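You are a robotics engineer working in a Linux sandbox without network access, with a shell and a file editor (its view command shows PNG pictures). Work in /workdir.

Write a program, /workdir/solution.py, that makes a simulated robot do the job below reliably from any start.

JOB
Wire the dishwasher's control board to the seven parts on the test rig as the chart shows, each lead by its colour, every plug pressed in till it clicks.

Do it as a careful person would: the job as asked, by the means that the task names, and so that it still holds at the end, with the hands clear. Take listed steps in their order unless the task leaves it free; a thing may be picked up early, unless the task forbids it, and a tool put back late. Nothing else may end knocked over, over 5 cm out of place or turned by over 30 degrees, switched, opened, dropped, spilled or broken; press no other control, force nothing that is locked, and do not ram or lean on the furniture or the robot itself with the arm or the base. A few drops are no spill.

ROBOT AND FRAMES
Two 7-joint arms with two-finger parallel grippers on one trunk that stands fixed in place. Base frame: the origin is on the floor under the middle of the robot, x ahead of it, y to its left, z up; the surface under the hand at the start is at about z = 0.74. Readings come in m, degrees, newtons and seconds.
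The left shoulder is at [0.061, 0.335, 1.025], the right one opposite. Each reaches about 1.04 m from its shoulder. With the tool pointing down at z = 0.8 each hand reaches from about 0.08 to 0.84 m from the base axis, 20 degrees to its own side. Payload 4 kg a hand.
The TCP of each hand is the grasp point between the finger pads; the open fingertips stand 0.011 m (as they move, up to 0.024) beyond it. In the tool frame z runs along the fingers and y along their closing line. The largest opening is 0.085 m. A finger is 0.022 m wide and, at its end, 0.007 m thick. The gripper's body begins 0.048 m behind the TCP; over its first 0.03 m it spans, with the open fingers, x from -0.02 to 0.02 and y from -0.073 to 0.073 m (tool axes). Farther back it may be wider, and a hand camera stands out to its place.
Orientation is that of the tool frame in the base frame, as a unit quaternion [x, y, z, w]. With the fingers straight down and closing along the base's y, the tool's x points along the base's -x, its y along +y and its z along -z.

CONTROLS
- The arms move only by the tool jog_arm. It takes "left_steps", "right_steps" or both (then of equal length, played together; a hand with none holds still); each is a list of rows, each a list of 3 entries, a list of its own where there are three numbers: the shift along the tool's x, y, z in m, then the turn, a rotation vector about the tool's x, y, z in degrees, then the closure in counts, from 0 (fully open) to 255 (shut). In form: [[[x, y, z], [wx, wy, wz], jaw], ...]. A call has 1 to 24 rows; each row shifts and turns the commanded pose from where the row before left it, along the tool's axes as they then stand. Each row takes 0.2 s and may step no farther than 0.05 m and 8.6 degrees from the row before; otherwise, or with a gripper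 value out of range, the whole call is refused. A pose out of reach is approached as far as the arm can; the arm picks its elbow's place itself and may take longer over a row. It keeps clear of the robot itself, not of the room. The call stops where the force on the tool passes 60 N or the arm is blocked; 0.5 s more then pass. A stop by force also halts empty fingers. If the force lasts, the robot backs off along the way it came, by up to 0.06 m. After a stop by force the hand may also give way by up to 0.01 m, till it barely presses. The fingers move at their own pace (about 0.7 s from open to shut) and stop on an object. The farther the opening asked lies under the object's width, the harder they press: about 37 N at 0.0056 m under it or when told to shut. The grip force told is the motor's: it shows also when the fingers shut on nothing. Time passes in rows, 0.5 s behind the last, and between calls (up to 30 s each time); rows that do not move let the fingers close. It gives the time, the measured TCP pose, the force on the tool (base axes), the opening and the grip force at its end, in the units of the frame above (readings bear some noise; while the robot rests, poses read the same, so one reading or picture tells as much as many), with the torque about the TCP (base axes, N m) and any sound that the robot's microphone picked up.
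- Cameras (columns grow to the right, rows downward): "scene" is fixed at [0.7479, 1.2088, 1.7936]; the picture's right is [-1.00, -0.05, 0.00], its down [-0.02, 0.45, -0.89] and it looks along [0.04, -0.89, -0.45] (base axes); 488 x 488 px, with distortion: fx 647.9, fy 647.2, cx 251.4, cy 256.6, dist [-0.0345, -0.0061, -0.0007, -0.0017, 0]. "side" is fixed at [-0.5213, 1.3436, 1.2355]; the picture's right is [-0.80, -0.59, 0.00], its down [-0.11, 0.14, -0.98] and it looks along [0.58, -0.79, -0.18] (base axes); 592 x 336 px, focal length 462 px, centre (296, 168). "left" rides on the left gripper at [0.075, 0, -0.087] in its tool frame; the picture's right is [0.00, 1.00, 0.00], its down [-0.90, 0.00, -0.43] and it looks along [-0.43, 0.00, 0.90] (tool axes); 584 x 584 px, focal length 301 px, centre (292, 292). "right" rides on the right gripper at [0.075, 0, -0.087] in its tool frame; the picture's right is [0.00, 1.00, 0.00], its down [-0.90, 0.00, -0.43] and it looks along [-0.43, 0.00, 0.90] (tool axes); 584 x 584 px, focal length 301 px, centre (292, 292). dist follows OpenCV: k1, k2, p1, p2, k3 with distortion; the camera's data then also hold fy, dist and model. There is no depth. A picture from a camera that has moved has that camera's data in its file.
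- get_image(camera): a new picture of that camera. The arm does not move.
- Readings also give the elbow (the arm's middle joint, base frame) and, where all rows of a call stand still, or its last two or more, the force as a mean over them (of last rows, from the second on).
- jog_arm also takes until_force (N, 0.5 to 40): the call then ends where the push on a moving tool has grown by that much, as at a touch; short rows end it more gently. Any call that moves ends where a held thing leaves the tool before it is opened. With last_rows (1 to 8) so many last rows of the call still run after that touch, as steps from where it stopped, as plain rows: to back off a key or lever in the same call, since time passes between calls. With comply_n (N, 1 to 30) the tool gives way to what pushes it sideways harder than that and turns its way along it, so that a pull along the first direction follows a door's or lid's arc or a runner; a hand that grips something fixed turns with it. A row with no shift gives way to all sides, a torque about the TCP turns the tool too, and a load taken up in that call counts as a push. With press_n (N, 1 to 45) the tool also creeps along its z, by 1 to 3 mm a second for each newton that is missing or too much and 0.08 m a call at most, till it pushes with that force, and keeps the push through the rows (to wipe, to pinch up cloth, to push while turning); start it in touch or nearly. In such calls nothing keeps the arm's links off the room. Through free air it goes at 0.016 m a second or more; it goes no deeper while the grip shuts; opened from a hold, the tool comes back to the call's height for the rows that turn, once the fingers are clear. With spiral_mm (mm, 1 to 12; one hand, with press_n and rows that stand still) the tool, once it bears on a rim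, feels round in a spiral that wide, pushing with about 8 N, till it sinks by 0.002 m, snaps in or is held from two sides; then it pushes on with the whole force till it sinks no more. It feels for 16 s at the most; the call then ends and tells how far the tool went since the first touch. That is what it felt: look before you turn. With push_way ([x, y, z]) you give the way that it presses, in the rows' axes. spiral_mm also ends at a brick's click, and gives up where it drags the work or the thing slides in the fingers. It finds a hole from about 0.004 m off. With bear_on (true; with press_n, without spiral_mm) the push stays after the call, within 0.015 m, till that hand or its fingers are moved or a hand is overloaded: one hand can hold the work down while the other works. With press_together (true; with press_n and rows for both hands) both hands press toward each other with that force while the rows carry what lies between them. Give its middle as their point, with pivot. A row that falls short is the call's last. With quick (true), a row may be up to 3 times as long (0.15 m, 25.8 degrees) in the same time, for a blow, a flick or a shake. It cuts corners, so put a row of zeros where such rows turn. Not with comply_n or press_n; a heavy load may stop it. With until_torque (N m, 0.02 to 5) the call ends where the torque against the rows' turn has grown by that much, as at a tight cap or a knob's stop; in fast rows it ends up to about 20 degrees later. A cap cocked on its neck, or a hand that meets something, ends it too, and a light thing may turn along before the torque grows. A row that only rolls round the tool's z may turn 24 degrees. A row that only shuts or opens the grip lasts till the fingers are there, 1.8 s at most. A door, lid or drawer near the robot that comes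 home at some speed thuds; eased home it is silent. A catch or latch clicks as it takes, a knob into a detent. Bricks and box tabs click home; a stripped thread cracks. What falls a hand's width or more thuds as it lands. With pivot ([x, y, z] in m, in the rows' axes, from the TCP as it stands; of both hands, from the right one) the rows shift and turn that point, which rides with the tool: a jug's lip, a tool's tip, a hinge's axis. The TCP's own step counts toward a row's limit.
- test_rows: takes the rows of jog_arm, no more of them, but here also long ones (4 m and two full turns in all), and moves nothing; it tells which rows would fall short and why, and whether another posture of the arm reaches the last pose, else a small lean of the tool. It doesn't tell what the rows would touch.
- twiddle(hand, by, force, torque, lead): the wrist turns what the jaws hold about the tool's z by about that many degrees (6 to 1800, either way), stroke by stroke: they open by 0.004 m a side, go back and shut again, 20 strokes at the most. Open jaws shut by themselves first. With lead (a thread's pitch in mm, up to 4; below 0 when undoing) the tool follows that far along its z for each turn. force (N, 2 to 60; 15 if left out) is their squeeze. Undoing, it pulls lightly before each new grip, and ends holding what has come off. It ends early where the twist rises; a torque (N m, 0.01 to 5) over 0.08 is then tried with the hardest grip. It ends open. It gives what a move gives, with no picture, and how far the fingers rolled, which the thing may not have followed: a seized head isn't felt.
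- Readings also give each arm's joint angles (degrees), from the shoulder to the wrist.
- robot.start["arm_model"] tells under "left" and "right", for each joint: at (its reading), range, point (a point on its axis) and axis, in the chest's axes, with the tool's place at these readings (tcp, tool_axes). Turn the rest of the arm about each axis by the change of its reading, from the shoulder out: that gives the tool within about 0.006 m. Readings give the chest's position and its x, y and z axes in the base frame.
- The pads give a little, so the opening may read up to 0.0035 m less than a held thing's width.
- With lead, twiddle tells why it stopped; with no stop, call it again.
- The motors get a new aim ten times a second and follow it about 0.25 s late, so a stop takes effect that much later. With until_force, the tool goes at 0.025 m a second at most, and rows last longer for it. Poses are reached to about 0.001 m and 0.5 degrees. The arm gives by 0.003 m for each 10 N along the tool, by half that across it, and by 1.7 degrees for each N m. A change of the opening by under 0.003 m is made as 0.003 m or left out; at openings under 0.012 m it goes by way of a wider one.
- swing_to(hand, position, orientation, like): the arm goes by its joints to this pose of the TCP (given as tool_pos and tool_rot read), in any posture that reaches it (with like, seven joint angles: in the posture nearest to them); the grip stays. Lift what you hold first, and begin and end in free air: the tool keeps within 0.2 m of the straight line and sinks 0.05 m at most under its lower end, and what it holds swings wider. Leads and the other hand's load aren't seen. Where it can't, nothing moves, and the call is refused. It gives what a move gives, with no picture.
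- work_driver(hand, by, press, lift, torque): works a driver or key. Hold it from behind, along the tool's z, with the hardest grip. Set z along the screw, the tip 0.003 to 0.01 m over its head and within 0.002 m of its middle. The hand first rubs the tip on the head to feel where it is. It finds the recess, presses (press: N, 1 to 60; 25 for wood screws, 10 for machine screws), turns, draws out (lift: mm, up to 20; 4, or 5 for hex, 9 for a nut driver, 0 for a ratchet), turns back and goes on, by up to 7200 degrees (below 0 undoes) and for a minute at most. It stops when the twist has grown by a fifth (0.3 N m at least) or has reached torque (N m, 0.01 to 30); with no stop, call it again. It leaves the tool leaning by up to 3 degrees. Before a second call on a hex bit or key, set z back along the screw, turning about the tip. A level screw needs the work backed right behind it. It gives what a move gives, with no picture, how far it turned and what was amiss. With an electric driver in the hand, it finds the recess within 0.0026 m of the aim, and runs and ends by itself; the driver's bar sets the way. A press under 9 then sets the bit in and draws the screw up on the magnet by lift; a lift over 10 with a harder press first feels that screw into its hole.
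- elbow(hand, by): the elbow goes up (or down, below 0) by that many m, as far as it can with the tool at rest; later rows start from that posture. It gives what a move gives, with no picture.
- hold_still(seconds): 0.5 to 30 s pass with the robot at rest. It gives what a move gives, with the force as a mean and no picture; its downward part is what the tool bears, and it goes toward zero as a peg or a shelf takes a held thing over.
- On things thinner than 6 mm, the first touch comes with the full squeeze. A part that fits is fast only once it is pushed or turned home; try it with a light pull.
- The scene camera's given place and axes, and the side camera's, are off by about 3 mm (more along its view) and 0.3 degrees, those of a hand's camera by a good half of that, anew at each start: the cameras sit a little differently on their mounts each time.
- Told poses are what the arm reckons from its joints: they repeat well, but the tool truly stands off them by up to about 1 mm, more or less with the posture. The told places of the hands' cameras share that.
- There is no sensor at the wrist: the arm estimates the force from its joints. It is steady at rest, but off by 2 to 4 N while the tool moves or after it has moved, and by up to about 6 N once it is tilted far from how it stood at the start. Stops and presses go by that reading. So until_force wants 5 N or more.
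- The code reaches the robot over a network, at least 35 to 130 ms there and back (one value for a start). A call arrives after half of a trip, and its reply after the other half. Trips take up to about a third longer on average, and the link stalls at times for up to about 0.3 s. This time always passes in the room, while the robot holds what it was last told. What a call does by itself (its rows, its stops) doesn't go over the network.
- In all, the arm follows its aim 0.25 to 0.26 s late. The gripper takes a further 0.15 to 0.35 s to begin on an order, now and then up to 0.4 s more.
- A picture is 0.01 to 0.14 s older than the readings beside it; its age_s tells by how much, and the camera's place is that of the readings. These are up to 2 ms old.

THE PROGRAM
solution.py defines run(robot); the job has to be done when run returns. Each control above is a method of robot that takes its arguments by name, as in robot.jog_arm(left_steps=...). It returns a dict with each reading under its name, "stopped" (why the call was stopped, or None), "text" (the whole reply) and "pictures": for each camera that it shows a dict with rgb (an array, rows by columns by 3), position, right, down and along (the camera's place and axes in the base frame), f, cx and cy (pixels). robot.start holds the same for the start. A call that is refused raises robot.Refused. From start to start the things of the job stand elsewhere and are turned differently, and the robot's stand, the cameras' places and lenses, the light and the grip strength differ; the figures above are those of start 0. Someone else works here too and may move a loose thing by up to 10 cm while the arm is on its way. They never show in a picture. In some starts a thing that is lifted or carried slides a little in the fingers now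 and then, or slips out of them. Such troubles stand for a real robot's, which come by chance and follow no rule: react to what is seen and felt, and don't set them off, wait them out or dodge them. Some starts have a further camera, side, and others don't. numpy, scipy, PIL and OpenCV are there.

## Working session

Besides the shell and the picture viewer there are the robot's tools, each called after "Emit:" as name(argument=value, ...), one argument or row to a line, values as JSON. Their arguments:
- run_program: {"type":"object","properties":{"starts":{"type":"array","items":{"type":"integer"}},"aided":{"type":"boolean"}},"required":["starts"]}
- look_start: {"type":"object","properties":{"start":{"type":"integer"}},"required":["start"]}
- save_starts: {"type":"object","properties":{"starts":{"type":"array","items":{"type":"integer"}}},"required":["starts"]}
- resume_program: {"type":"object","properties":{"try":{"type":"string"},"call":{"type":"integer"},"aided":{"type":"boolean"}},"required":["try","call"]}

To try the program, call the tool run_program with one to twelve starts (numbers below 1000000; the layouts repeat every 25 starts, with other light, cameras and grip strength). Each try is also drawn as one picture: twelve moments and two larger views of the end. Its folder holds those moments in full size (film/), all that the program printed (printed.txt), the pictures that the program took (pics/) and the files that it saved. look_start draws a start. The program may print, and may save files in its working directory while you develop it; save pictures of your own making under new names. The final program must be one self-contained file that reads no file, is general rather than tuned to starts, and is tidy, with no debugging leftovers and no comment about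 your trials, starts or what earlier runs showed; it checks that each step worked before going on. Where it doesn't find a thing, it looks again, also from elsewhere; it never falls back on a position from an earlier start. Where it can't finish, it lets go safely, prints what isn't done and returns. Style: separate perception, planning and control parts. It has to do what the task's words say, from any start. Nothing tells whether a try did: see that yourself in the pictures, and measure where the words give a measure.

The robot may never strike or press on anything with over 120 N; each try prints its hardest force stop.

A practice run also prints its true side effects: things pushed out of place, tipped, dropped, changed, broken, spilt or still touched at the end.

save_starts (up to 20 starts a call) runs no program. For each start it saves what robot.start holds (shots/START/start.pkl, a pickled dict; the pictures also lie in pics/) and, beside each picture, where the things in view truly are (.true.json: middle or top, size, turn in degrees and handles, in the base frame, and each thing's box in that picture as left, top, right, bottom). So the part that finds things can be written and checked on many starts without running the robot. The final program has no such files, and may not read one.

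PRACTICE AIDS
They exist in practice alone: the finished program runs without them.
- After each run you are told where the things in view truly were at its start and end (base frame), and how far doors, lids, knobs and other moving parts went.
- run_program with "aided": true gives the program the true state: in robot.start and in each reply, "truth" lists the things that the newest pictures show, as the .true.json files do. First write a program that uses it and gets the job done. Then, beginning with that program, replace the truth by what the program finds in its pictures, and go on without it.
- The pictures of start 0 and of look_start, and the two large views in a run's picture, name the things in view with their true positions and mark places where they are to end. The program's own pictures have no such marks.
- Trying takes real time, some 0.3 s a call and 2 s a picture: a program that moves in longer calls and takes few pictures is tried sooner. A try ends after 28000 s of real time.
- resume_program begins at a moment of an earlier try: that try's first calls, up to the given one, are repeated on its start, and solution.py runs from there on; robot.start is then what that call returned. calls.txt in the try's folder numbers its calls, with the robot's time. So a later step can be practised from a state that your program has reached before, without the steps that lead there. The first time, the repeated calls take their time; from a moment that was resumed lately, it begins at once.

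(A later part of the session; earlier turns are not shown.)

Emit:
run_program(
  starts=[0,1,24,7],
  aided=true,
)

```text
start 0: the program ran to its end; ended at 217 s after 128 calls; force stops 0; side effects: tr black lead a is still touched; tr black lead b is still touched; picture: runs/011_start0/film.png
truly, at the start (base frame, m): yellow harness lead middle [0.6, 0.013, 0.747]; yellow harness plug middle [0.581, -0.083, 0.75], turned -99.0 degrees; yellow harness plug middle [0.619, -0.083, 0.75], turned -88.0 degrees; blue harness lead middle [0.635, -0.754, 0.747]; blue harness plug middle [0.616, -0.658, 0.75], turned -90.0 degrees; blue harness plug middle [0.654, -0.658, 0.75], turned -92.0 degrees; green harness lead middle [0.672, 0.012, 0.747]; green harness plug middle [0.653, -0.084, 0.75], turned -93.0 degrees; green harness plug middle [0.691, -0.084, 0.75], turned -96.0 degrees; red harness lead middle [0.707, -0.753, 0.747]; red harness plug middle [0.688, -0.658, 0.75], turned -88.0 degrees; red harness plug middle [0.726, -0.658, 0.75], turned -87.0 degrees; purple harness lead middle [0.744, 0.012, 0.747]; purple harness plug middle [0.725, -0.084, 0.75], turned -99.0 degrees; purple harness plug middle [0.763, -0.084, 0.75], turned -88.0 degrees; black harness lead middle [0.779, -0.754, 0.747]
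truly, at the end (base frame, m): yellow harness lead middle [0.6, 0.013, 0.747]; yellow harness plug middle [0.581, -0.083, 0.75], turned -99.0 degrees; blue harness lead middle [0.676, -0.245, 0.801]; blue harness plug middle [0.752, -0.271, 0.782], turned -1.0 degrees; blue harness plug middle [0.578, -0.249, 0.788], turned 179.0 degrees; green harness lead middle [0.672, 0.012, 0.747]; green harness plug middle [0.691, -0.084, 0.75], turned -96.0 degrees; red harness lead middle [0.676, -0.35, 0.804]; red harness plug middle [0.749, -0.391, 0.782], turned 0.0 degrees; red harness plug middle [0.576, -0.34, 0.788], turned 178.0 degrees; purple harness lead middle [0.744, 0.012, 0.747]; purple harness plug middle [0.725, -0.084, 0.75], turned -99.0 degrees; purple harness plug middle [0.763, -0.084, 0.75], turned -88.0 degrees; black harness lead middle [0.642, -0.154, 1.056]; black harness plug middle [0.637, -0.168, 0.893], turned 111.0 degrees; black harness plug middle [0.598, -0.145, 1.133], turned 0.0 degrees
try: return f(self,*a,**k)
                ~^^^^^^^^^^^^^
  File "solution.py", line 693, in catch
    raise Trouble("the left hand missed the nose")
<run_path>.Trouble: the left hand missed the nose

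start 1: the program ran to its end; ended at 272 s after 153 calls; force stops 0; side effects: none; picture: runs/011_start1/film.png
truly, at the start (base frame, m): yellow harness lead middle [0.607, 0.036, 0.747]; yellow harness plug middle [0.575, -0.056, 0.75], turned -106.0 degrees; yellow harness plug middle [0.613, -0.062, 0.75], turned -96.0 degrees; blue harness lead middle [0.645, -0.782, 0.747]; blue harness plug middle [0.613, -0.69, 0.75], turned -82.0 degrees; blue harness plug middle [0.651, -0.685, 0.75], turned -84.0 degrees; green harness lead middle [0.678, 0.026, 0.747]; green harness plug middle [0.647, -0.066, 0.75], turned -101.0 degrees; green harness plug middle [0.684, -0.071, 0.75], turned -103.0 degrees; red harness lead middle [0.716, -0.773, 0.747]; red harness plug middle [0.685, -0.681, 0.75], turned -81.0 degrees; red harness plug middle [0.722, -0.676, 0.75], turned -80.0 degrees; purple harness lead middle [0.749, 0.017, 0.747]; purple harness plug middle [0.718, -0.076, 0.75], turned -106.0 degrees; purple harness plug middle [0.756, -0.081, 0.75], turned -96.0 degrees; black harness lead middle [0.787, -0.764, 0.747]
truly, at the end (base frame, m): yellow harness lead middle [0.607, 0.036, 0.747]; yellow harness plug middle [0.575, -0.056, 0.75], turned -106.0 degrees; yellow harness plug middle [0.613, -0.062, 0.75], turned -96.0 degrees; blue harness lead middle [0.692, -0.236, 0.801]; blue harness plug middle [0.594, -0.244, 0.788], turned -178.0 degrees; green harness lead middle [0.678, 0.026, 0.747]; green harness plug middle [0.647, -0.066, 0.75], turned -101.0 degrees; green harness plug middle [0.684, -0.071, 0.75], turned -103.0 degrees; red harness lead middle [0.697, -0.342, 0.804]; red harness plug middle [0.772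, -0.378, 0.782], turned 3.0 degrees; red harness plug middle [0.596, -0.336, 0.788], turned -177.0 degrees; purple harness lead middle [0.749, 0.017, 0.747]; purple harness plug middle [0.718, -0.076, 0.75], turned -106.0 degrees; purple harness plug middle [0.756, -0.081, 0.75], turned -96.0 degrees; black harness lead middle [0.699, -0.43, 0.805]; black harness plug middle [0.775, -0.498, 0.782], turned 2.0 degrees
ot arrive ({self.reply['stopped']})")
<run_path>.Trouble: an arm did not arrive (stopped in row 1 (left hand): the arm was blocked (hand on the other arm); the commanded pose is now the measured one)

start 24: the program ran to its end; ended at 255 s after 153 calls; force stops 0; side effects: tr yellow lead b is still touched; picture: runs/011_start24/film.png
truly, at the start (base frame, m): yellow harness lead middle [0.594, -0.068, 0.747]; yellow harness plug middle [0.576, -0.164, 0.75], turned -98.0 degrees; yellow harness plug middle [0.614, -0.164, 0.75], turned -88.0 degrees; blue harness lead middle [0.632, -0.825, 0.747]; blue harness plug middle [0.613, -0.729, 0.75], turned -90.0 degrees; blue harness plug middle [0.651, -0.729, 0.75], turned -92.0 degrees; green harness lead middle [0.666, -0.068, 0.747]; green harness plug middle [0.648, -0.164, 0.75], turned -92.0 degrees; green harness plug middle [0.686, -0.163, 0.75], turned -95.0 degrees; red harness lead middle [0.703, -0.825, 0.747]; red harness plug middle [0.685, -0.729, 0.75], turned -88.0 degrees; red harness plug middle [0.723, -0.729, 0.75], turned -88.0 degrees; purple harness lead middle [0.738, -0.067, 0.747]; purple harness plug middle [0.72, -0.163, 0.75], turned -98.0 degrees; purple harness plug middle [0.758, -0.163, 0.75], turned -88.0 degrees; black harness lead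 middle [0.776, -0.825, 0.747]
truly, at the end (base frame, m): yellow harness lead middle [0.628, -0.091, 0.847]; yellow harness plug middle [0.578, -0.166, 0.758], turned -180.0 degrees; yellow harness plug middle [0.603, -0.167, 0.919], turned -143.0 degrees; blue harness lead middle [0.68, -0.301, 0.801]; blue harness plug middle [0.756, -0.325, 0.782], turned 1.0 degrees; blue harness plug middle [0.581, -0.306, 0.788], turned -179.0 degrees; green harness lead middle [0.666, -0.068, 0.747]; green harness plug middle [0.648, -0.164, 0.75], turned -77.0 degrees; green harness plug middle [0.686, -0.163, 0.75], turned -84.0 degrees; red harness lead middle [0.68, -0.406, 0.804]; red harness plug middle [0.755, -0.445, 0.782], turned 0.0 degrees; red harness plug middle [0.58, -0.397, 0.788], turned -180.0 degrees; purple harness lead middle [0.738, -0.067, 0.747]; purple harness plug middle [0.72, -0.163, 0.75], turned -64.0 degrees; purple harness plug middle [0.758, -0.163, 0.75], turned -53.0 degrees; black harness lead middle [0.68, -0.494, 0.805]
 arrive ({self.reply['stopped']})")
<run_path>.Trouble: an arm did not arrive (stopped in row 11 (right hand): the arm was blocked (hand on the other arm); the commanded pose is now the measured one)

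start 7: the program ran to its end; ended at 206 s after 133 calls; force stops 0; side effects: tr black lead a is still touched; tr black lead b is still touched; picture: runs/011_start7/film.png
truly, at the start (base frame, m): yellow harness lead middle [0.599, -0.007, 0.747]; yellow harness plug middle [0.58, -0.103, 0.75], turned -98.0 degrees; yellow harness plug middle [0.618, -0.103, 0.75], turned -89.0 degrees; blue harness lead middle [0.624, -0.772, 0.747]; blue harness plug middle [0.618, -0.675, 0.75], turned -97.0 degrees; blue harness plug middle [0.655, -0.68, 0.75], turned -99.0 degrees; green harness lead middle [0.671, -0.007, 0.747]; green harness plug middle [0.652, -0.103, 0.75], turned -92.0 degrees; green harness plug middle [0.69, -0.103, 0.75], turned -96.0 degrees; red harness lead middle [0.695, -0.782, 0.747]; red harness plug middle [0.689, -0.684, 0.75], turned -96.0 degrees; red harness plug middle [0.727, -0.689, 0.75], turned -95.0 degrees; purple harness lead middle [0.743, -0.007, 0.747]; purple harness plug middle [0.724, -0.103, 0.75], turned -98.0 degrees; purple harness plug middle [0.762, -0.103, 0.75], turned -89.0 degrees; black harness lead middle [0.767, -0.791, 0.747]
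truly, at the end (base frame, m): yellow harness lead middle [0.599, -0.007, 0.747]; yellow harness plug middle [0.58, -0.103, 0.75], turned -98.0 degrees; yellow harness plug middle [0.618, -0.103, 0.75], turned -89.0 degrees; blue harness lead middle [0.694, -0.228, 0.801]; blue harness plug middle [0.768, -0.257, 0.782], turned -3.0 degrees; blue harness plug middle [0.594, -0.227, 0.788], turned 176.0 degrees; green harness lead middle [0.671, -0.007, 0.747]; green harness plug middle [0.652, -0.103, 0.75], turned -92.0 degrees; green harness plug middle [0.69, -0.103, 0.75], turned -96.0 degrees; red harness lead middle [0.689, -0.334, 0.804]; red harness plug middle [0.759, -0.377, 0.782], turned -4.0 degrees; red harness plug middle [0.588, -0.319, 0.788], turned 176.0 degrees; purple harness lead middle [0.743, -0.007, 0.747]; purple harness plug middle [0.724, -0.103, 0.75], turned -98.0 degrees; purple harness plug middle [0.762, -0.103, 0.75], turned -89.0 degrees; black harness lead middle [0.643, -0.134, 1.056]
try: return f(self,*a,**k)
                ~^^^^^^^^^^^^^
  File "solution.py", line 693, in catch
    raise Trouble("the left hand missed the nose")
<run_path>.Trouble: the left hand missed the nose
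```

```bash
cd /workdir; for s in 0 1 24 7; do echo "--- $s"; grep -E "^==" runs/011_start$s/log.txt | tail -1; grep -E -B5 "TROUBLE|Error" runs/011_start$s/log.txt | head -8 | cut -c1-330; done
```

```text
--- 0
== catch black t 207.9 call 121 wall 395
   mv l [ 0.637 -0.125  0.874] err [-0.  -0.3  0.3] 0.4 q [ -7  87 -49  66 122 -49 -41] f [2.8 2.  2.1] gap 0.0348 t 214.6 c 125 
   pic 27 l
   fit [27] 0.95 [ 637.3 -164.5  886.5] d [-1.5  2.6  0. ] [ 1.  0. -7.] 
   mv l [ 0.637 -0.153  0.874] err [-0.2  0.2 -0.3] 0.2 q [ -3  87 -49  63 121 -49 -42] f [4.  1.3 1.2] gap 0.0348 t 215.9 c 127 
   stay l 255 {} gap 0.0115 fl [4.1 1.5 1.3] fr [ 1.2 -0.1  1.3] plug  t 217.0 c 128 
!! TROUBLE catch the left hand missed the nose
--- 1
== pick yellow t 264.8 call 150 wall 514
   fit [2] 0.79 [574.8 -61.5 750.9] d [-0.   1.2  2.1] [-2. -0.  0.] vs truth [0.8 1.7 0.9] tilt 90 yaw -106.0
   fit [2] 0.77 [612.4 -66.6 750.9] d [0.  1.  3.2] [-2.  0. -0.] vs truth [0.4 2.6 0.9] tilt 90 yaw -96.0
   mv r [ 0.577 -0.048  0.831] err [ 8.7 -3.  69.5] 6.4 q [29 41  6 72 -8 60 60] f [ -2.1 -15.2  24.7] gap 0.03 t 269.8 c 151 right hand out of reach, approached as far as the arm can: row 18 (row 18: the arm would meet the other arm; short by 0.017 m and 0.0 degrees)
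   mv r [ 0.577 -0.048  0.831] err [ 3.2 -2.8 31.1] 3.7 q [30 44  6 74 -6 57 59] f [ -1.6 -12.6  31. ] gap 0.03 t 270.8 c 152 right hand out of reach, approached as far as the arm can: row 2 (row 2: the arm would meet the other arm; short by 0.025 m and 2.0 degrees)
   mv r [ 0.577 -0.048  0.831] err [ 2.6 -0.7 30.7] 5.1 q [30 44  5 75 -7 55 59] f [ 1.3 -0.4  0.5] gap 0.03 t 272.0 c 153 right hand out of reach, approached as far as the arm can: row 1 (row 1: the arm would meet the other arm; short by 0.03 m and 4.0 degrees) | stops so far: 1 | stopped in row 1 (left hand): the arm was block
!! TROUBLE pick an arm did not arrive (stopped in row 1 (left hand): the arm was blocked (hand on the other arm); the commanded pose is now the measured one)
--- 24
== regrip yellow t 251.6 call 151 wall 490
   stay r 255 {} gap 0.0168 fl [0.7 2.  0.2] fr [-0.7  0.4  2.5] plug  t 251.6 c 151 
== regrip yellow t 251.6 call 151 wall 490
   mv r [ 0.612 -0.159  0.799] err [-0.3  0.2  0.8] 0.0 q [ 10  51 -13  75  13  55  64] f [-0.3  0.2  0.1] gap 0.0168 t 252.6 c 152 
   mv r [ 0.598 -0.204  1.12 ] err [   4.3   37.8 -181.6] 77.6 q [  6  33 -12  83   4  53  43] f [  3.1  -4.  -13.5] gap 0.0168 t 255.1 c 153 stops so far: 1 | stopped in row 11 (right hand): the arm was blocked (hand on the other arm); the commanded pose is now the measured one
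   mv l [ 0.595 -0.154  1.07 ] err [23.9 96.   1.9] 32.5 q [ -17  108 -124   81   55   44   50] f [ 5.2  5.1 -3.4] gap 0.0227 t 255.1 c 153 stops so far: 1 | stopped in row 11 (right hand): the arm was blocked (hand on the other arm); the commanded pose is now the measured one
!! TROUBLE regrip an arm did not arrive (stopped in row 11 (right hand): the arm was blocked (hand on the other arm); the commanded pose is now the measured one)
--- 7
== catch black t 197.1 call 125 wall 358
   pic 27 l
   fit [27] 0.80 [ 637.7 -147.4  886.1] d [-1.6  1.4  0.1] [ 1. -1.  6.] 
   mv l [ 0.638 -0.136  0.874] err [-0.8 -1.  -0.5] 0.2 q [ -5  86 -47  65 119 -51 -40] f [ 1.2  0.5 -0.2] gap 0.0348 t 203.7 c 131 
   mv l [ 0.638 -0.136  0.874] err [-0.   0.2  0.3] 0.3 q [ -5  86 -47  65 119 -51 -40] f [1.1 0.4 0. ] gap 0.0348 t 204.5 c 132 
   stay l 255 {} gap 0.0112 fl [-0.8  0.2  1.4] fr [ 0.2  0.2 -0.3] plug  t 205.8 c 133 
!! TROUBLE catch the left hand missed the nose
```

```bash
cd /workdir && ls && cat build.sh
```

```text
build.sh
e1.py
e2.py
e3.py
e4.py
e5.py
e6.py
k1.py
k2.py
k3.py
kin0.py
lib0.py
m1.py
off.py
pics
runs
shots
solution.py
src
start0
tools.py
v
#!/bin/bash
# build.sh [final]
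cd /workdir
if [ "$1" = final ]; then cat src/[a-f]_*.py > solution.py; else cat src/[a-f]_*.py src/z_dev.py $1 > solution.py; fi
python3 -c "import solution" && wc -l solution.py
```

```bash
cd /workdir && cat src/a_base.py src/b_model.py src/c_percept.py
```

```text
import cv2
import numpy as np
from scipy.spatial.transform import Rotation

# ======================================================================================
# Geometry
# ======================================================================================

X, Y, Z = np.eye(3)


def turn(vector):
    """Rotation matrix (or matrices) of rotation vectors in degrees."""
    return Rotation.from_rotvec(vector, degrees=True).as_matrix()


def rotvec(matrix):
    return Rotation.from_matrix(matrix).as_rotvec(degrees=True)


def unit(v):
    return v / np.linalg.norm(v, axis=-1, keepdims=True)


class Pose:
    """A frame: origin p and axes R (as columns)."""

    def __init__(self, p=(0, 0, 0), R=np.eye(3)):
        self.p, self.R = np.array(p, float), np.array(R, float)

    def __matmul__(self, other):
        return Pose(self.p + self.R @ other.p, self.R @ other.R)

    def inv(self):
        return Pose(-self.R.T @ self.p, self.R.T)

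    def apply(self, points):
        return np.asarray(points) @ self.R.T + self.p

    def shifted(self, by):
        """The frame moved along the base's axes."""
        return Pose(self.p + by, self.R)

    def along(self, by):
        """The frame moved along its own axes."""
        return Pose(self.apply(by), self.R)

    def distance(self, other):
        return np.linalg.norm(self.p - other.p)

    def angle(self, other):
        return np.linalg.norm(rotvec(self.R.T @ other.R))


# ======================================================================================
# What is known of the job, the parts and the hands (m, degrees)
# ======================================================================================

# The rig's frame: origin in the mouth of J4, x towards the parts, y towards J1.
SOCKETS = {f"J{i}": (0.0, (4 - i) * 0.046, 0.0) for i in range(1, 8)}
SOCKETS.update({
    "door latch": (0.100, 0.15, -0.006), "flow meter": (0.100, 0.05, -0.006),
    "dispenser": (0.100, -0.05, -0.006), "water valve": (0.100, -0.15, -0.006),
    "drain pump": (0.175, 0.12, -0.006), "heater": (0.175, 0.0, -0.006), "dry fan": (0.175, -0.12, -0.006),
})
SLOT = np.array([0.0036, 0.0056])       # half sizes of a socket's dark mouth
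RIG_HEIGHT = 0.780                      # about; measured at every start
TRAY_BELOW_RIG = 0.036

# The wiring chart, in the order of work: the long leads to the back row come first.
CHART = {
    "blue": ("J1", "drain pump"), "red": ("J3", "heater"), "black": ("J4", "dry fan"),
    "yellow": ("J2", "door latch"), "green": ("J5", "flow meter"),
    "purple": ("J7", "dispenser"), "orange": ("J6", "water valve"),
}
# Hue, its tolerance, and the least saturation.
HUES = {"red": (3, 11, 0.45), "orange": (21, 9, 0.55), "yellow": (48, 13, 0.42),
        "green": (124, 28, 0.30), "blue": (226, 20, 0.30), "purple": (281, 25, 0.30)}

# A plug's frame: origin in the middle of the body's front face, x through its thickness,
# y along its width, z out of its nose. Boxes are (middle, half sizes).
BODY = np.array([[0, 0, -0.0114], [0.0057, 0.0083, 0.0114]])
NOSE = np.array([[0, 0, 0.0047], [0.0028, 0.0053, 0.0047]])

# Edges of one half of the open gripper as its own camera should show them:
# two ends (pixels from the picture's middle, at 301.3 px focal length) and their depths.
OUTLINE = np.array([[-109.0, 50.2, -104.9, 70.6, 0.120, 0.124], [-104.2, 86.8, -134.8, 156.1, 0.122, 0.094],
                    [-150.4, 179.7, -128.8, 231.1, 0.065, 0.055], [-64.1, 199.5, -44.0, 199.5, 0.065, 0.065],
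                    [-185.3, 105.0, -156.2, 66.5, 0.098, 0.108], [-106.6, 227.0, -79.2, 213.0, 0.063, 0.066]])
OUTLINE_FOCAL = 301.3
TIP = 0.0245                            # the nearly shut fingertips, beyond the TCP


def gripper_boxes(gap):
    """The gripper at this opening as boxes in its tool frame."""
    tip = TIP - 0.0135 * (gap / 0.085) ** 2
    boxes = [[[0, 0, -0.064], [0.014, 0.04, 0.016]]]
    for side in (-1, 1):
        boxes += [[[0, side * (gap / 2 + 0.004), tip - 0.019], [0.011, 0.004, 0.019]],
                  [[0, side * (gap / 2 + 0.011), tip - 0.026], [0.007, 0.004, 0.02]],
                  [[0, side * (gap / 2 + 0.012), tip - 0.052], [0.015, 0.012, 0.018]],
                  [[0, side * (gap / 4 + 0.038), tip - 0.072], [0.009, 0.033 - gap / 4, 0.03]]]
    return np.array(boxes)


# ======================================================================================
# Perception
# ======================================================================================

def search(score, spread, rounds=9, count=160):
    """Cross-entropy search round zero for the offset that scores best: (offset, score)."""
    rng = np.random.default_rng(0)
    spread = np.array(spread, float)
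    elite = np.zeros((1, len(spread)))
    tries = rng.standard_normal((6 * count, len(spread)))
    for _ in range(rounds):
        tries = np.vstack([tries, elite[:3]])
        elite = tries[np.argsort(-score(tries * spread))[:count // 8]]
        covariance = 1.4 * np.atleast_2d(np.cov(elite.T)) + 1e-7 * np.eye(len(spread))
        tries = rng.multivariate_normal(elite.mean(0), covariance, count)
    best = elite.mean(0) * spread
    return best, float(score(best[None])[0])


def sample(image, uv):
    """The image between its pixels; zero outside it."""
    flat = uv.reshape(len(uv), -1, 2).astype(np.float32)
    return cv2.remap(image, flat, None, cv2.INTER_LINEAR).reshape(uv.shape[:-1] + image.shape[2:])


def ramp(value, low, high):
    return np.clip((value - low) / (high - low), 0, 1)


def camera_offset(pictures):
    """Where a hand camera truly sits, in its told axes, from the outline of the open gripper."""
    brightest = np.max([p["rgb"].max(2) for p in pictures], axis=0)
    grey = cv2.GaussianBlur(np.minimum(brightest, 130).astype(np.float32), (0, 0), 0.7)
    ends = [np.c_[OUTLINE[:, i:i + 2] / OUTLINE_FOCAL, np.ones(len(OUTLINE))] * OUTLINE[:, [4 + i // 2]] for i in (0, 2)]
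    points = np.linspace(*ends, 8, axis=1).reshape(-1, 3)
    outward = np.repeat(unit(OUTLINE[:, 2:4] - OUTLINE[:, :2])[:, ::-1] * [1.2, -1.2], 8, axis=0)
    points, outward = np.vstack([points, points * [-1, 1, 1]]), np.vstack([outward, outward * [-1, 1]])
    middle = np.array([pictures[0]["cx"], pictures[0]["cy"]]) - 0.5

    def score(offsets):
        q = points - offsets[:, None]
        uv = middle + pictures[0]["f"] * q[..., :2] / q[..., 2:]
        return (sample(grey, uv + outward) - sample(grey, uv - outward)).mean(1)

    offset, contrast = search(score, [0.0015, 0.0015, 0.0025], count=240)
    return offset if contrast > 25 else np.zeros(3)


class View:
    """A hand camera's picture, its true place, and how far off the grippers are in it."""

    def __init__(self, picture, offset, grippers):
        axes = np.array([picture["right"], picture["down"], picture["along"]]).T
        self.camera = Pose(picture["position"], axes).along(offset)
        self.f, self.middle = picture["f"], np.array([picture["cx"], picture["cy"]]) - 0.5
        self.rgb = cv2.GaussianBlur(picture["rgb"].astype(np.float32) / 255, (0, 0), 0.6)
        self.hue, self.saturation, self.value = cv2.split(cv2.cvtColor(self.rgb, cv2.COLOR_RGB2HSV))
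        self.gripper_depth = self._depth_of(grippers)

    def project(self, points):
        q = (points - self.camera.p) @ self.camera.R
        return self.middle + self.f * q[..., :2] / np.maximum(q[..., 2:], 0.01)

    def depth(self, point):
        return (point - self.camera.p) @ self.camera.R[:, 2]

    def _depth_of(self, grippers):
        height, width = self.value.shape
        u, v = np.meshgrid(np.arange(0, width, 2) + 0.5, np.arange(0, height, 2) + 0.5)
        rays = np.stack([(u - self.middle[0]) / self.f, (v - self.middle[1]) / self.f, np.ones_like(u)])
        depth = np.full(u.shape, 9, np.float32)
        for pose, gap in grippers:
            eye = pose.inv() @ self.camera
            slowness = (1 / (np.tensordot(eye.R, rays, 1) + 1e-12)).astype(np.float32)
            for middle, half in gripper_boxes(gap):
                a, b = (np.float32(middle + s * half - eye.p)[:, None, None] * slowness for s in (-1, 1))
                enter, leave = np.minimum(a, b).max(0), np.maximum(a, b).min(0)
                depth = np.where((enter < leave) & (enter > 0), np.minimum(depth, enter), depth)
        return cv2.resize(depth, (width, height), interpolation=cv2.INTER_NEAREST)

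    def clear(self, depth=5.0, margin=2):
        """1 where no gripper stands nearer than this depth."""
        return cv2.erode(np.float32(self.gripper_depth > depth), np.ones((2 * margin + 1,) * 2))

    def coloured(self, colour, depth):
        """How much each pixel looks like a lead of this colour at about this depth, 0 to 1."""
        if colour == "black":
            around = cv2.medianBlur(np.uint8(self.value * 255), 2 * int(0.03 * self.f / max(depth, 0.1)) + 1) / np.float32(255)
            dark = np.maximum(ramp(self.value / (around + 0.01), 0.92, 0.62), ramp(self.value, 0.24, 0.14))
            return dark * ramp(self.value, 0.55, 0.4) * ramp(self.saturation * self.value, 0.14, 0.08)
        hue, tolerance, least = HUES[colour]
        off = np.abs((self.hue - hue + 180) % 360 - 180)
        return (ramp(off, 1.3 * tolerance, 0.7 * tolerance) * ramp(self.saturation, least - 0.08, least + 0.1)
                * ramp(self.saturation * self.value, 0.05, 0.13))

    def pale(self):
        """How much each pixel looks like a plug's white nose."""
        return ramp(self.saturation, 0.45, 0.3) * ramp(self.value, 0.15, 0.4)


class Plan:
    """A grid over the table, to look at pictures from straight above (rows along x, columns along y)."""

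    def __init__(self, cell, height, low=(0.45, -1.0), high=(1.0, 0.25)):
        self.cell = cell
        x, y = np.meshgrid(*(np.arange(a, b, cell) for a, b in zip(low, high)), indexing="ij")
        self.points = np.dstack([x, y, np.full_like(x, height)])

    def of(self, view, image):
        return sample(image, view.project(self.points))

    def mean(self, image, offsets, yaw=0.0):
        """For every cell, the image's mean at these offsets from it, turned by yaw."""
        shifts = np.rint(np.array(offsets)[:, :2] @ turn(Z * yaw)[:2, :2].T / self.cell).astype(int)
        return sum(np.roll(image, -shift, (0, 1)) for shift in shifts) / len(shifts)


def grid(xs, ys):
    """All pairs of these millimetre values, in metres."""
    return [(x / 1000, y / 1000) for x in xs for y in ys]


# ---- the rig

def spot_rig(view, names=tuple(SOCKETS)):
    """The rig's rough pose: where the most dark mouths in bright frames fall on its sockets."""
    plan = Plan(0.0015, RIG_HEIGHT - 0.003)
    grey = plan.of(view, view.value)
    frame = np.min([plan.mean(grey, grid([s * 6], (-4.5, 0, 4.5))) for s in (-1, 1)]
                   + [plan.mean(grey, grid((-3, 0, 3), [s * 9])) for s in (-1, 1)], axis=0)
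    mouths = ramp((frame - plan.mean(grey, grid((-1.5, 1.5), (-3, 0, 3)))) / (frame + 0.1), 0.05, 0.4)
    mouths = cv2.GaussianBlur(cv2.dilate(mouths, np.ones((2, 2))), (0, 0), 0.8)
    best = (-1.0, None)
    for yaw in np.arange(-30, 30.1, 1.0):
        votes = plan.mean(mouths, [SOCKETS[name] for name in names], yaw)
        if votes.max() > best[0]:
            x, y, _ = plan.points[np.unravel_index(votes.argmax(), votes.shape)]
            best = (votes.max(), Pose([x, y, RIG_HEIGHT], turn(Z * yaw)))
    return best[1], best[0]


def mouth_contrast(views, middles, axes):
    """How dark the sockets' mouths are against their frames: (tries, sockets), the best of the views' mean."""
    rim = np.array([[s, t] for s in (-1, 1) for t in (-0.6, 0, 0.6)] + [[t, s] for s in (-1, 1) for t in (-0.5, 0.5)])
    across = np.trunc(rim)
    rings = np.array([rim * SLOT + across * gap for gap in (-0.0020, -0.0008, 0.0008, 0.0020)])
    points = middles[:, :, None, None] + np.einsum("nij,rkj->nrki", axes[:, :, :2], rings)[:, None]
    total = weight = 0
    for view, image in views:
        grey, clear = np.moveaxis(sample(image, view.project(points)), -1, 0)
        inner, outer = grey[:, :, :2].mean(2), grey[:, :, 2:].mean(2)
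        seen = clear.min(2)
        total = total + (seen * (outer - inner) / (outer + 0.1)).mean(-1)
        weight = weight + seen.mean(-1)
    return total / np.maximum(weight, 1)


def fit_rig(views, rig, names, spread):
    """The rig's pose refined on these sockets (spread: x, y, z, yaw), and each one's contrast."""
    views = [(view, np.dstack([view.value, view.clear()])) for view in views]
    places = np.array([SOCKETS[name] for name in names])

    def contrast(offsets):
        axes = turn(offsets[:, 3:] * Z) @ rig.R
        middles = rig.p + offsets[:, None, :3] + places @ axes.transpose(0, 2, 1)
        return mouth_contrast(views, middles, axes)

    offset, _ = search(lambda offsets: contrast(offsets).sum(1), spread, rounds=8, count=100)
    return Pose(rig.p + offset[:3], turn(offset[3] * Z) @ rig.R), contrast(offset[None])[0]


# ---- plugs

def box_edges(box):
    """A box's twelve edges: points along each, and the outward axes of its two faces."""
    middle, half = box
    points, faces = [], []
    for k in range(3):
        along, a, b = np.roll(np.eye(3), -k, axis=0)
        for s, t in ((-1, -1), (-1, 1), (1, -1), (1, 1)):
            points.append([middle + half * (s * a + t * b + f * along) for f in (-0.75, -0.25, 0.25, 0.75)])
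            faces.append([s * a, t * b])
    return np.array(points), np.array(faces)


class PlugEvidence:
    """Tells how well a plug of one colour, at given poses, matches one view."""

    EDGES = [box_edges(BODY), box_edges(NOSE)]
    CORD = np.array([[0, 0, z] for z in (-0.027, -0.031, -0.035)])

    def __init__(self, view, colour, near):
        self.view, self.spill = view, 0.5 if colour == "black" else 0.85
        clear = view.clear() if colour == "black" else view.clear(view.depth(near) - 0.004, 1)
        self.images = [np.dstack([view.rgb, view.coloured(colour, view.depth(near))]), np.dstack([view.rgb, view.pale()])]
        self.clear = [clear, view.clear(view.depth(near), 0)]

    def outline(self, part, p, R):
        """The mean contrast along the outline of the body (0) or the nose (1)."""
        points, faces = self.EDGES[part]
        eye = np.einsum("nij,ni->nj", R, self.view.camera.p - p)
        facing = np.einsum("efj,nej->nef", faces, eye[:, None] - points[:, 0]) > 0
        edges = np.argsort(facing[..., 0] == facing[..., 1], axis=1, kind="stable")[:, :6]
        on_outline = np.take_along_axis(facing[..., 0] != facing[..., 1], edges, 1)
        uv = self.view.project(p[:, None, None] + points[edges] @ R.transpose(0, 2, 1)[:, None])
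        along = uv[:, :, -1] - uv[:, :, 0]
        length = np.linalg.norm(along, axis=-1) * on_outline
        centre = self.view.project(p + R @ (BODY, NOSE)[part][0])
        outward = unit(along[..., ::-1] * [1, -1] + 1e-9)
        outward = (outward * np.sign((outward * (uv[:, :, 0] - centre[:, None])).sum(-1))[..., None])[:, :, None]
        scale = self.view.f / self.view.depth(p[0])
        total = 0
        for step in (1.0, max(1.8, 0.0016 * scale)):
            inner, outer = (sample(self.images[part], uv + s * step * outward) for s in (-1, 1))
            jump = np.abs(inner[..., :3] - outer[..., :3]).max(-1)
            match = inner[..., 3] * (0.1 + jump / (jump + 0.1))
            if part == 0:
                match = match * (1 - self.spill * outer[..., 3]) - 0.25 * (1 - inner[..., 3])
            total = total + (match * sample(self.clear[part], uv)).mean(-1)
        return (total * length).sum(1) / (2 * length.sum(1) + 1e-9)

    def __call__(self, p, R):
        uv = self.view.project(p[:, None] + self.CORD @ R.transpose(0, 2, 1))
        cord = (sample(self.images[0], uv)[..., 3] * sample(self.clear[0], uv)).mean(1)
        return self.outline(0, p, R) + 0.4 * self.outline(1, p, R) + 0.12 * cord


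def fit_plug(views, colour, guess, shift, twist, stiffness=0.01):
    """The pose near the guess that matches the views best, and the match (about 1 in clear sight).

    shift and twist tell how far it may lie off along and about the guess's own axes."""
    evidence = [PlugEvidence(view, colour, guess.apply(BODY[0])) for view in views]
    spread = np.r_[shift, twist] + 1e-6

    def poses(offsets):
        R = guess.R @ turn(offsets[:, 3:])
        return guess.apply(BODY[0] + offsets[:, :3]) - R @ BODY[0], R

    def match(offsets):
        return np.mean([e(*poses(offsets)) for e in evidence], axis=0)

    offset, _ = search(lambda o: match(o) - stiffness * ((o / spread) ** 2).sum(1), spread, rounds=10)
    p, R = poses(offset[None])
    return Pose(p[0], R[0]), float(match(offset[None])[0])


def lying(place, yaw):
    """The frame of a plug that lies flat, its nose towards yaw."""
    nose = turn(Z * yaw) @ X
    return Pose(place, np.array([-Z, np.cross(nose, -Z), nose]).T)


def spot_plugs(view, colour, height, allowed, count=3):
    """Rough poses of what looks most like lying plugs of this colour, where allowed(points) holds."""
    plan = Plan(0.002, height, low=(0.5, -0.96), high=(0.94, 0.2))
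    clear = view.clear()
    body = plan.of(view, cv2.GaussianBlur(view.coloured(colour, view.camera.p[2] - height) * clear, (0, 0), 0.7))
    bright = plan.of(view, view.value * view.pale())
    least_nose = 0.0 if colour == "black" else 0.3
    responses = []
    yaws = np.arange(0, 360, 10)
    for yaw in yaws:
        def stands_out(image, inner, *around):
            return plan.mean(image, inner, yaw) - np.max([plan.mean(image, a, yaw) for a in around], axis=0)

        block = stands_out(body, grid((-8, 0, 8), (-5, 5)), *(grid((-8, 0, 8), [y]) for y in (-15, 15)))
        cord = stands_out(body, grid((-20, -26, -32), [0]), *(grid((-20, -26, -32), [y]) for y in (-8, 8)))
        nose = stands_out(bright, grid([17], (-2, 2)), *(grid([x], [y]) for x, y in ((17, -12), (17, 12), (29, 0), (4, 0))))
        responses.append(ramp(block, -0.1, 1) * (0.2 + ramp(cord, 0, 1)) * (least_nose + ramp(nose, 0.03, 0.3)))
    best = np.max(responses, axis=0) * allowed(plan.points)
    found = []
    while len(found) < count and best.max() > 0.03:
        cell = np.unravel_index(best.argmax(), best.shape)
        middle = plan.points[cell]
        found.append(lying(middle, yaws[np.argmax([r[cell] for r in responses])]).along(-BODY[0]))
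        best[np.linalg.norm(plan.points - middle, axis=-1) < 0.02] = 0
    return found
```

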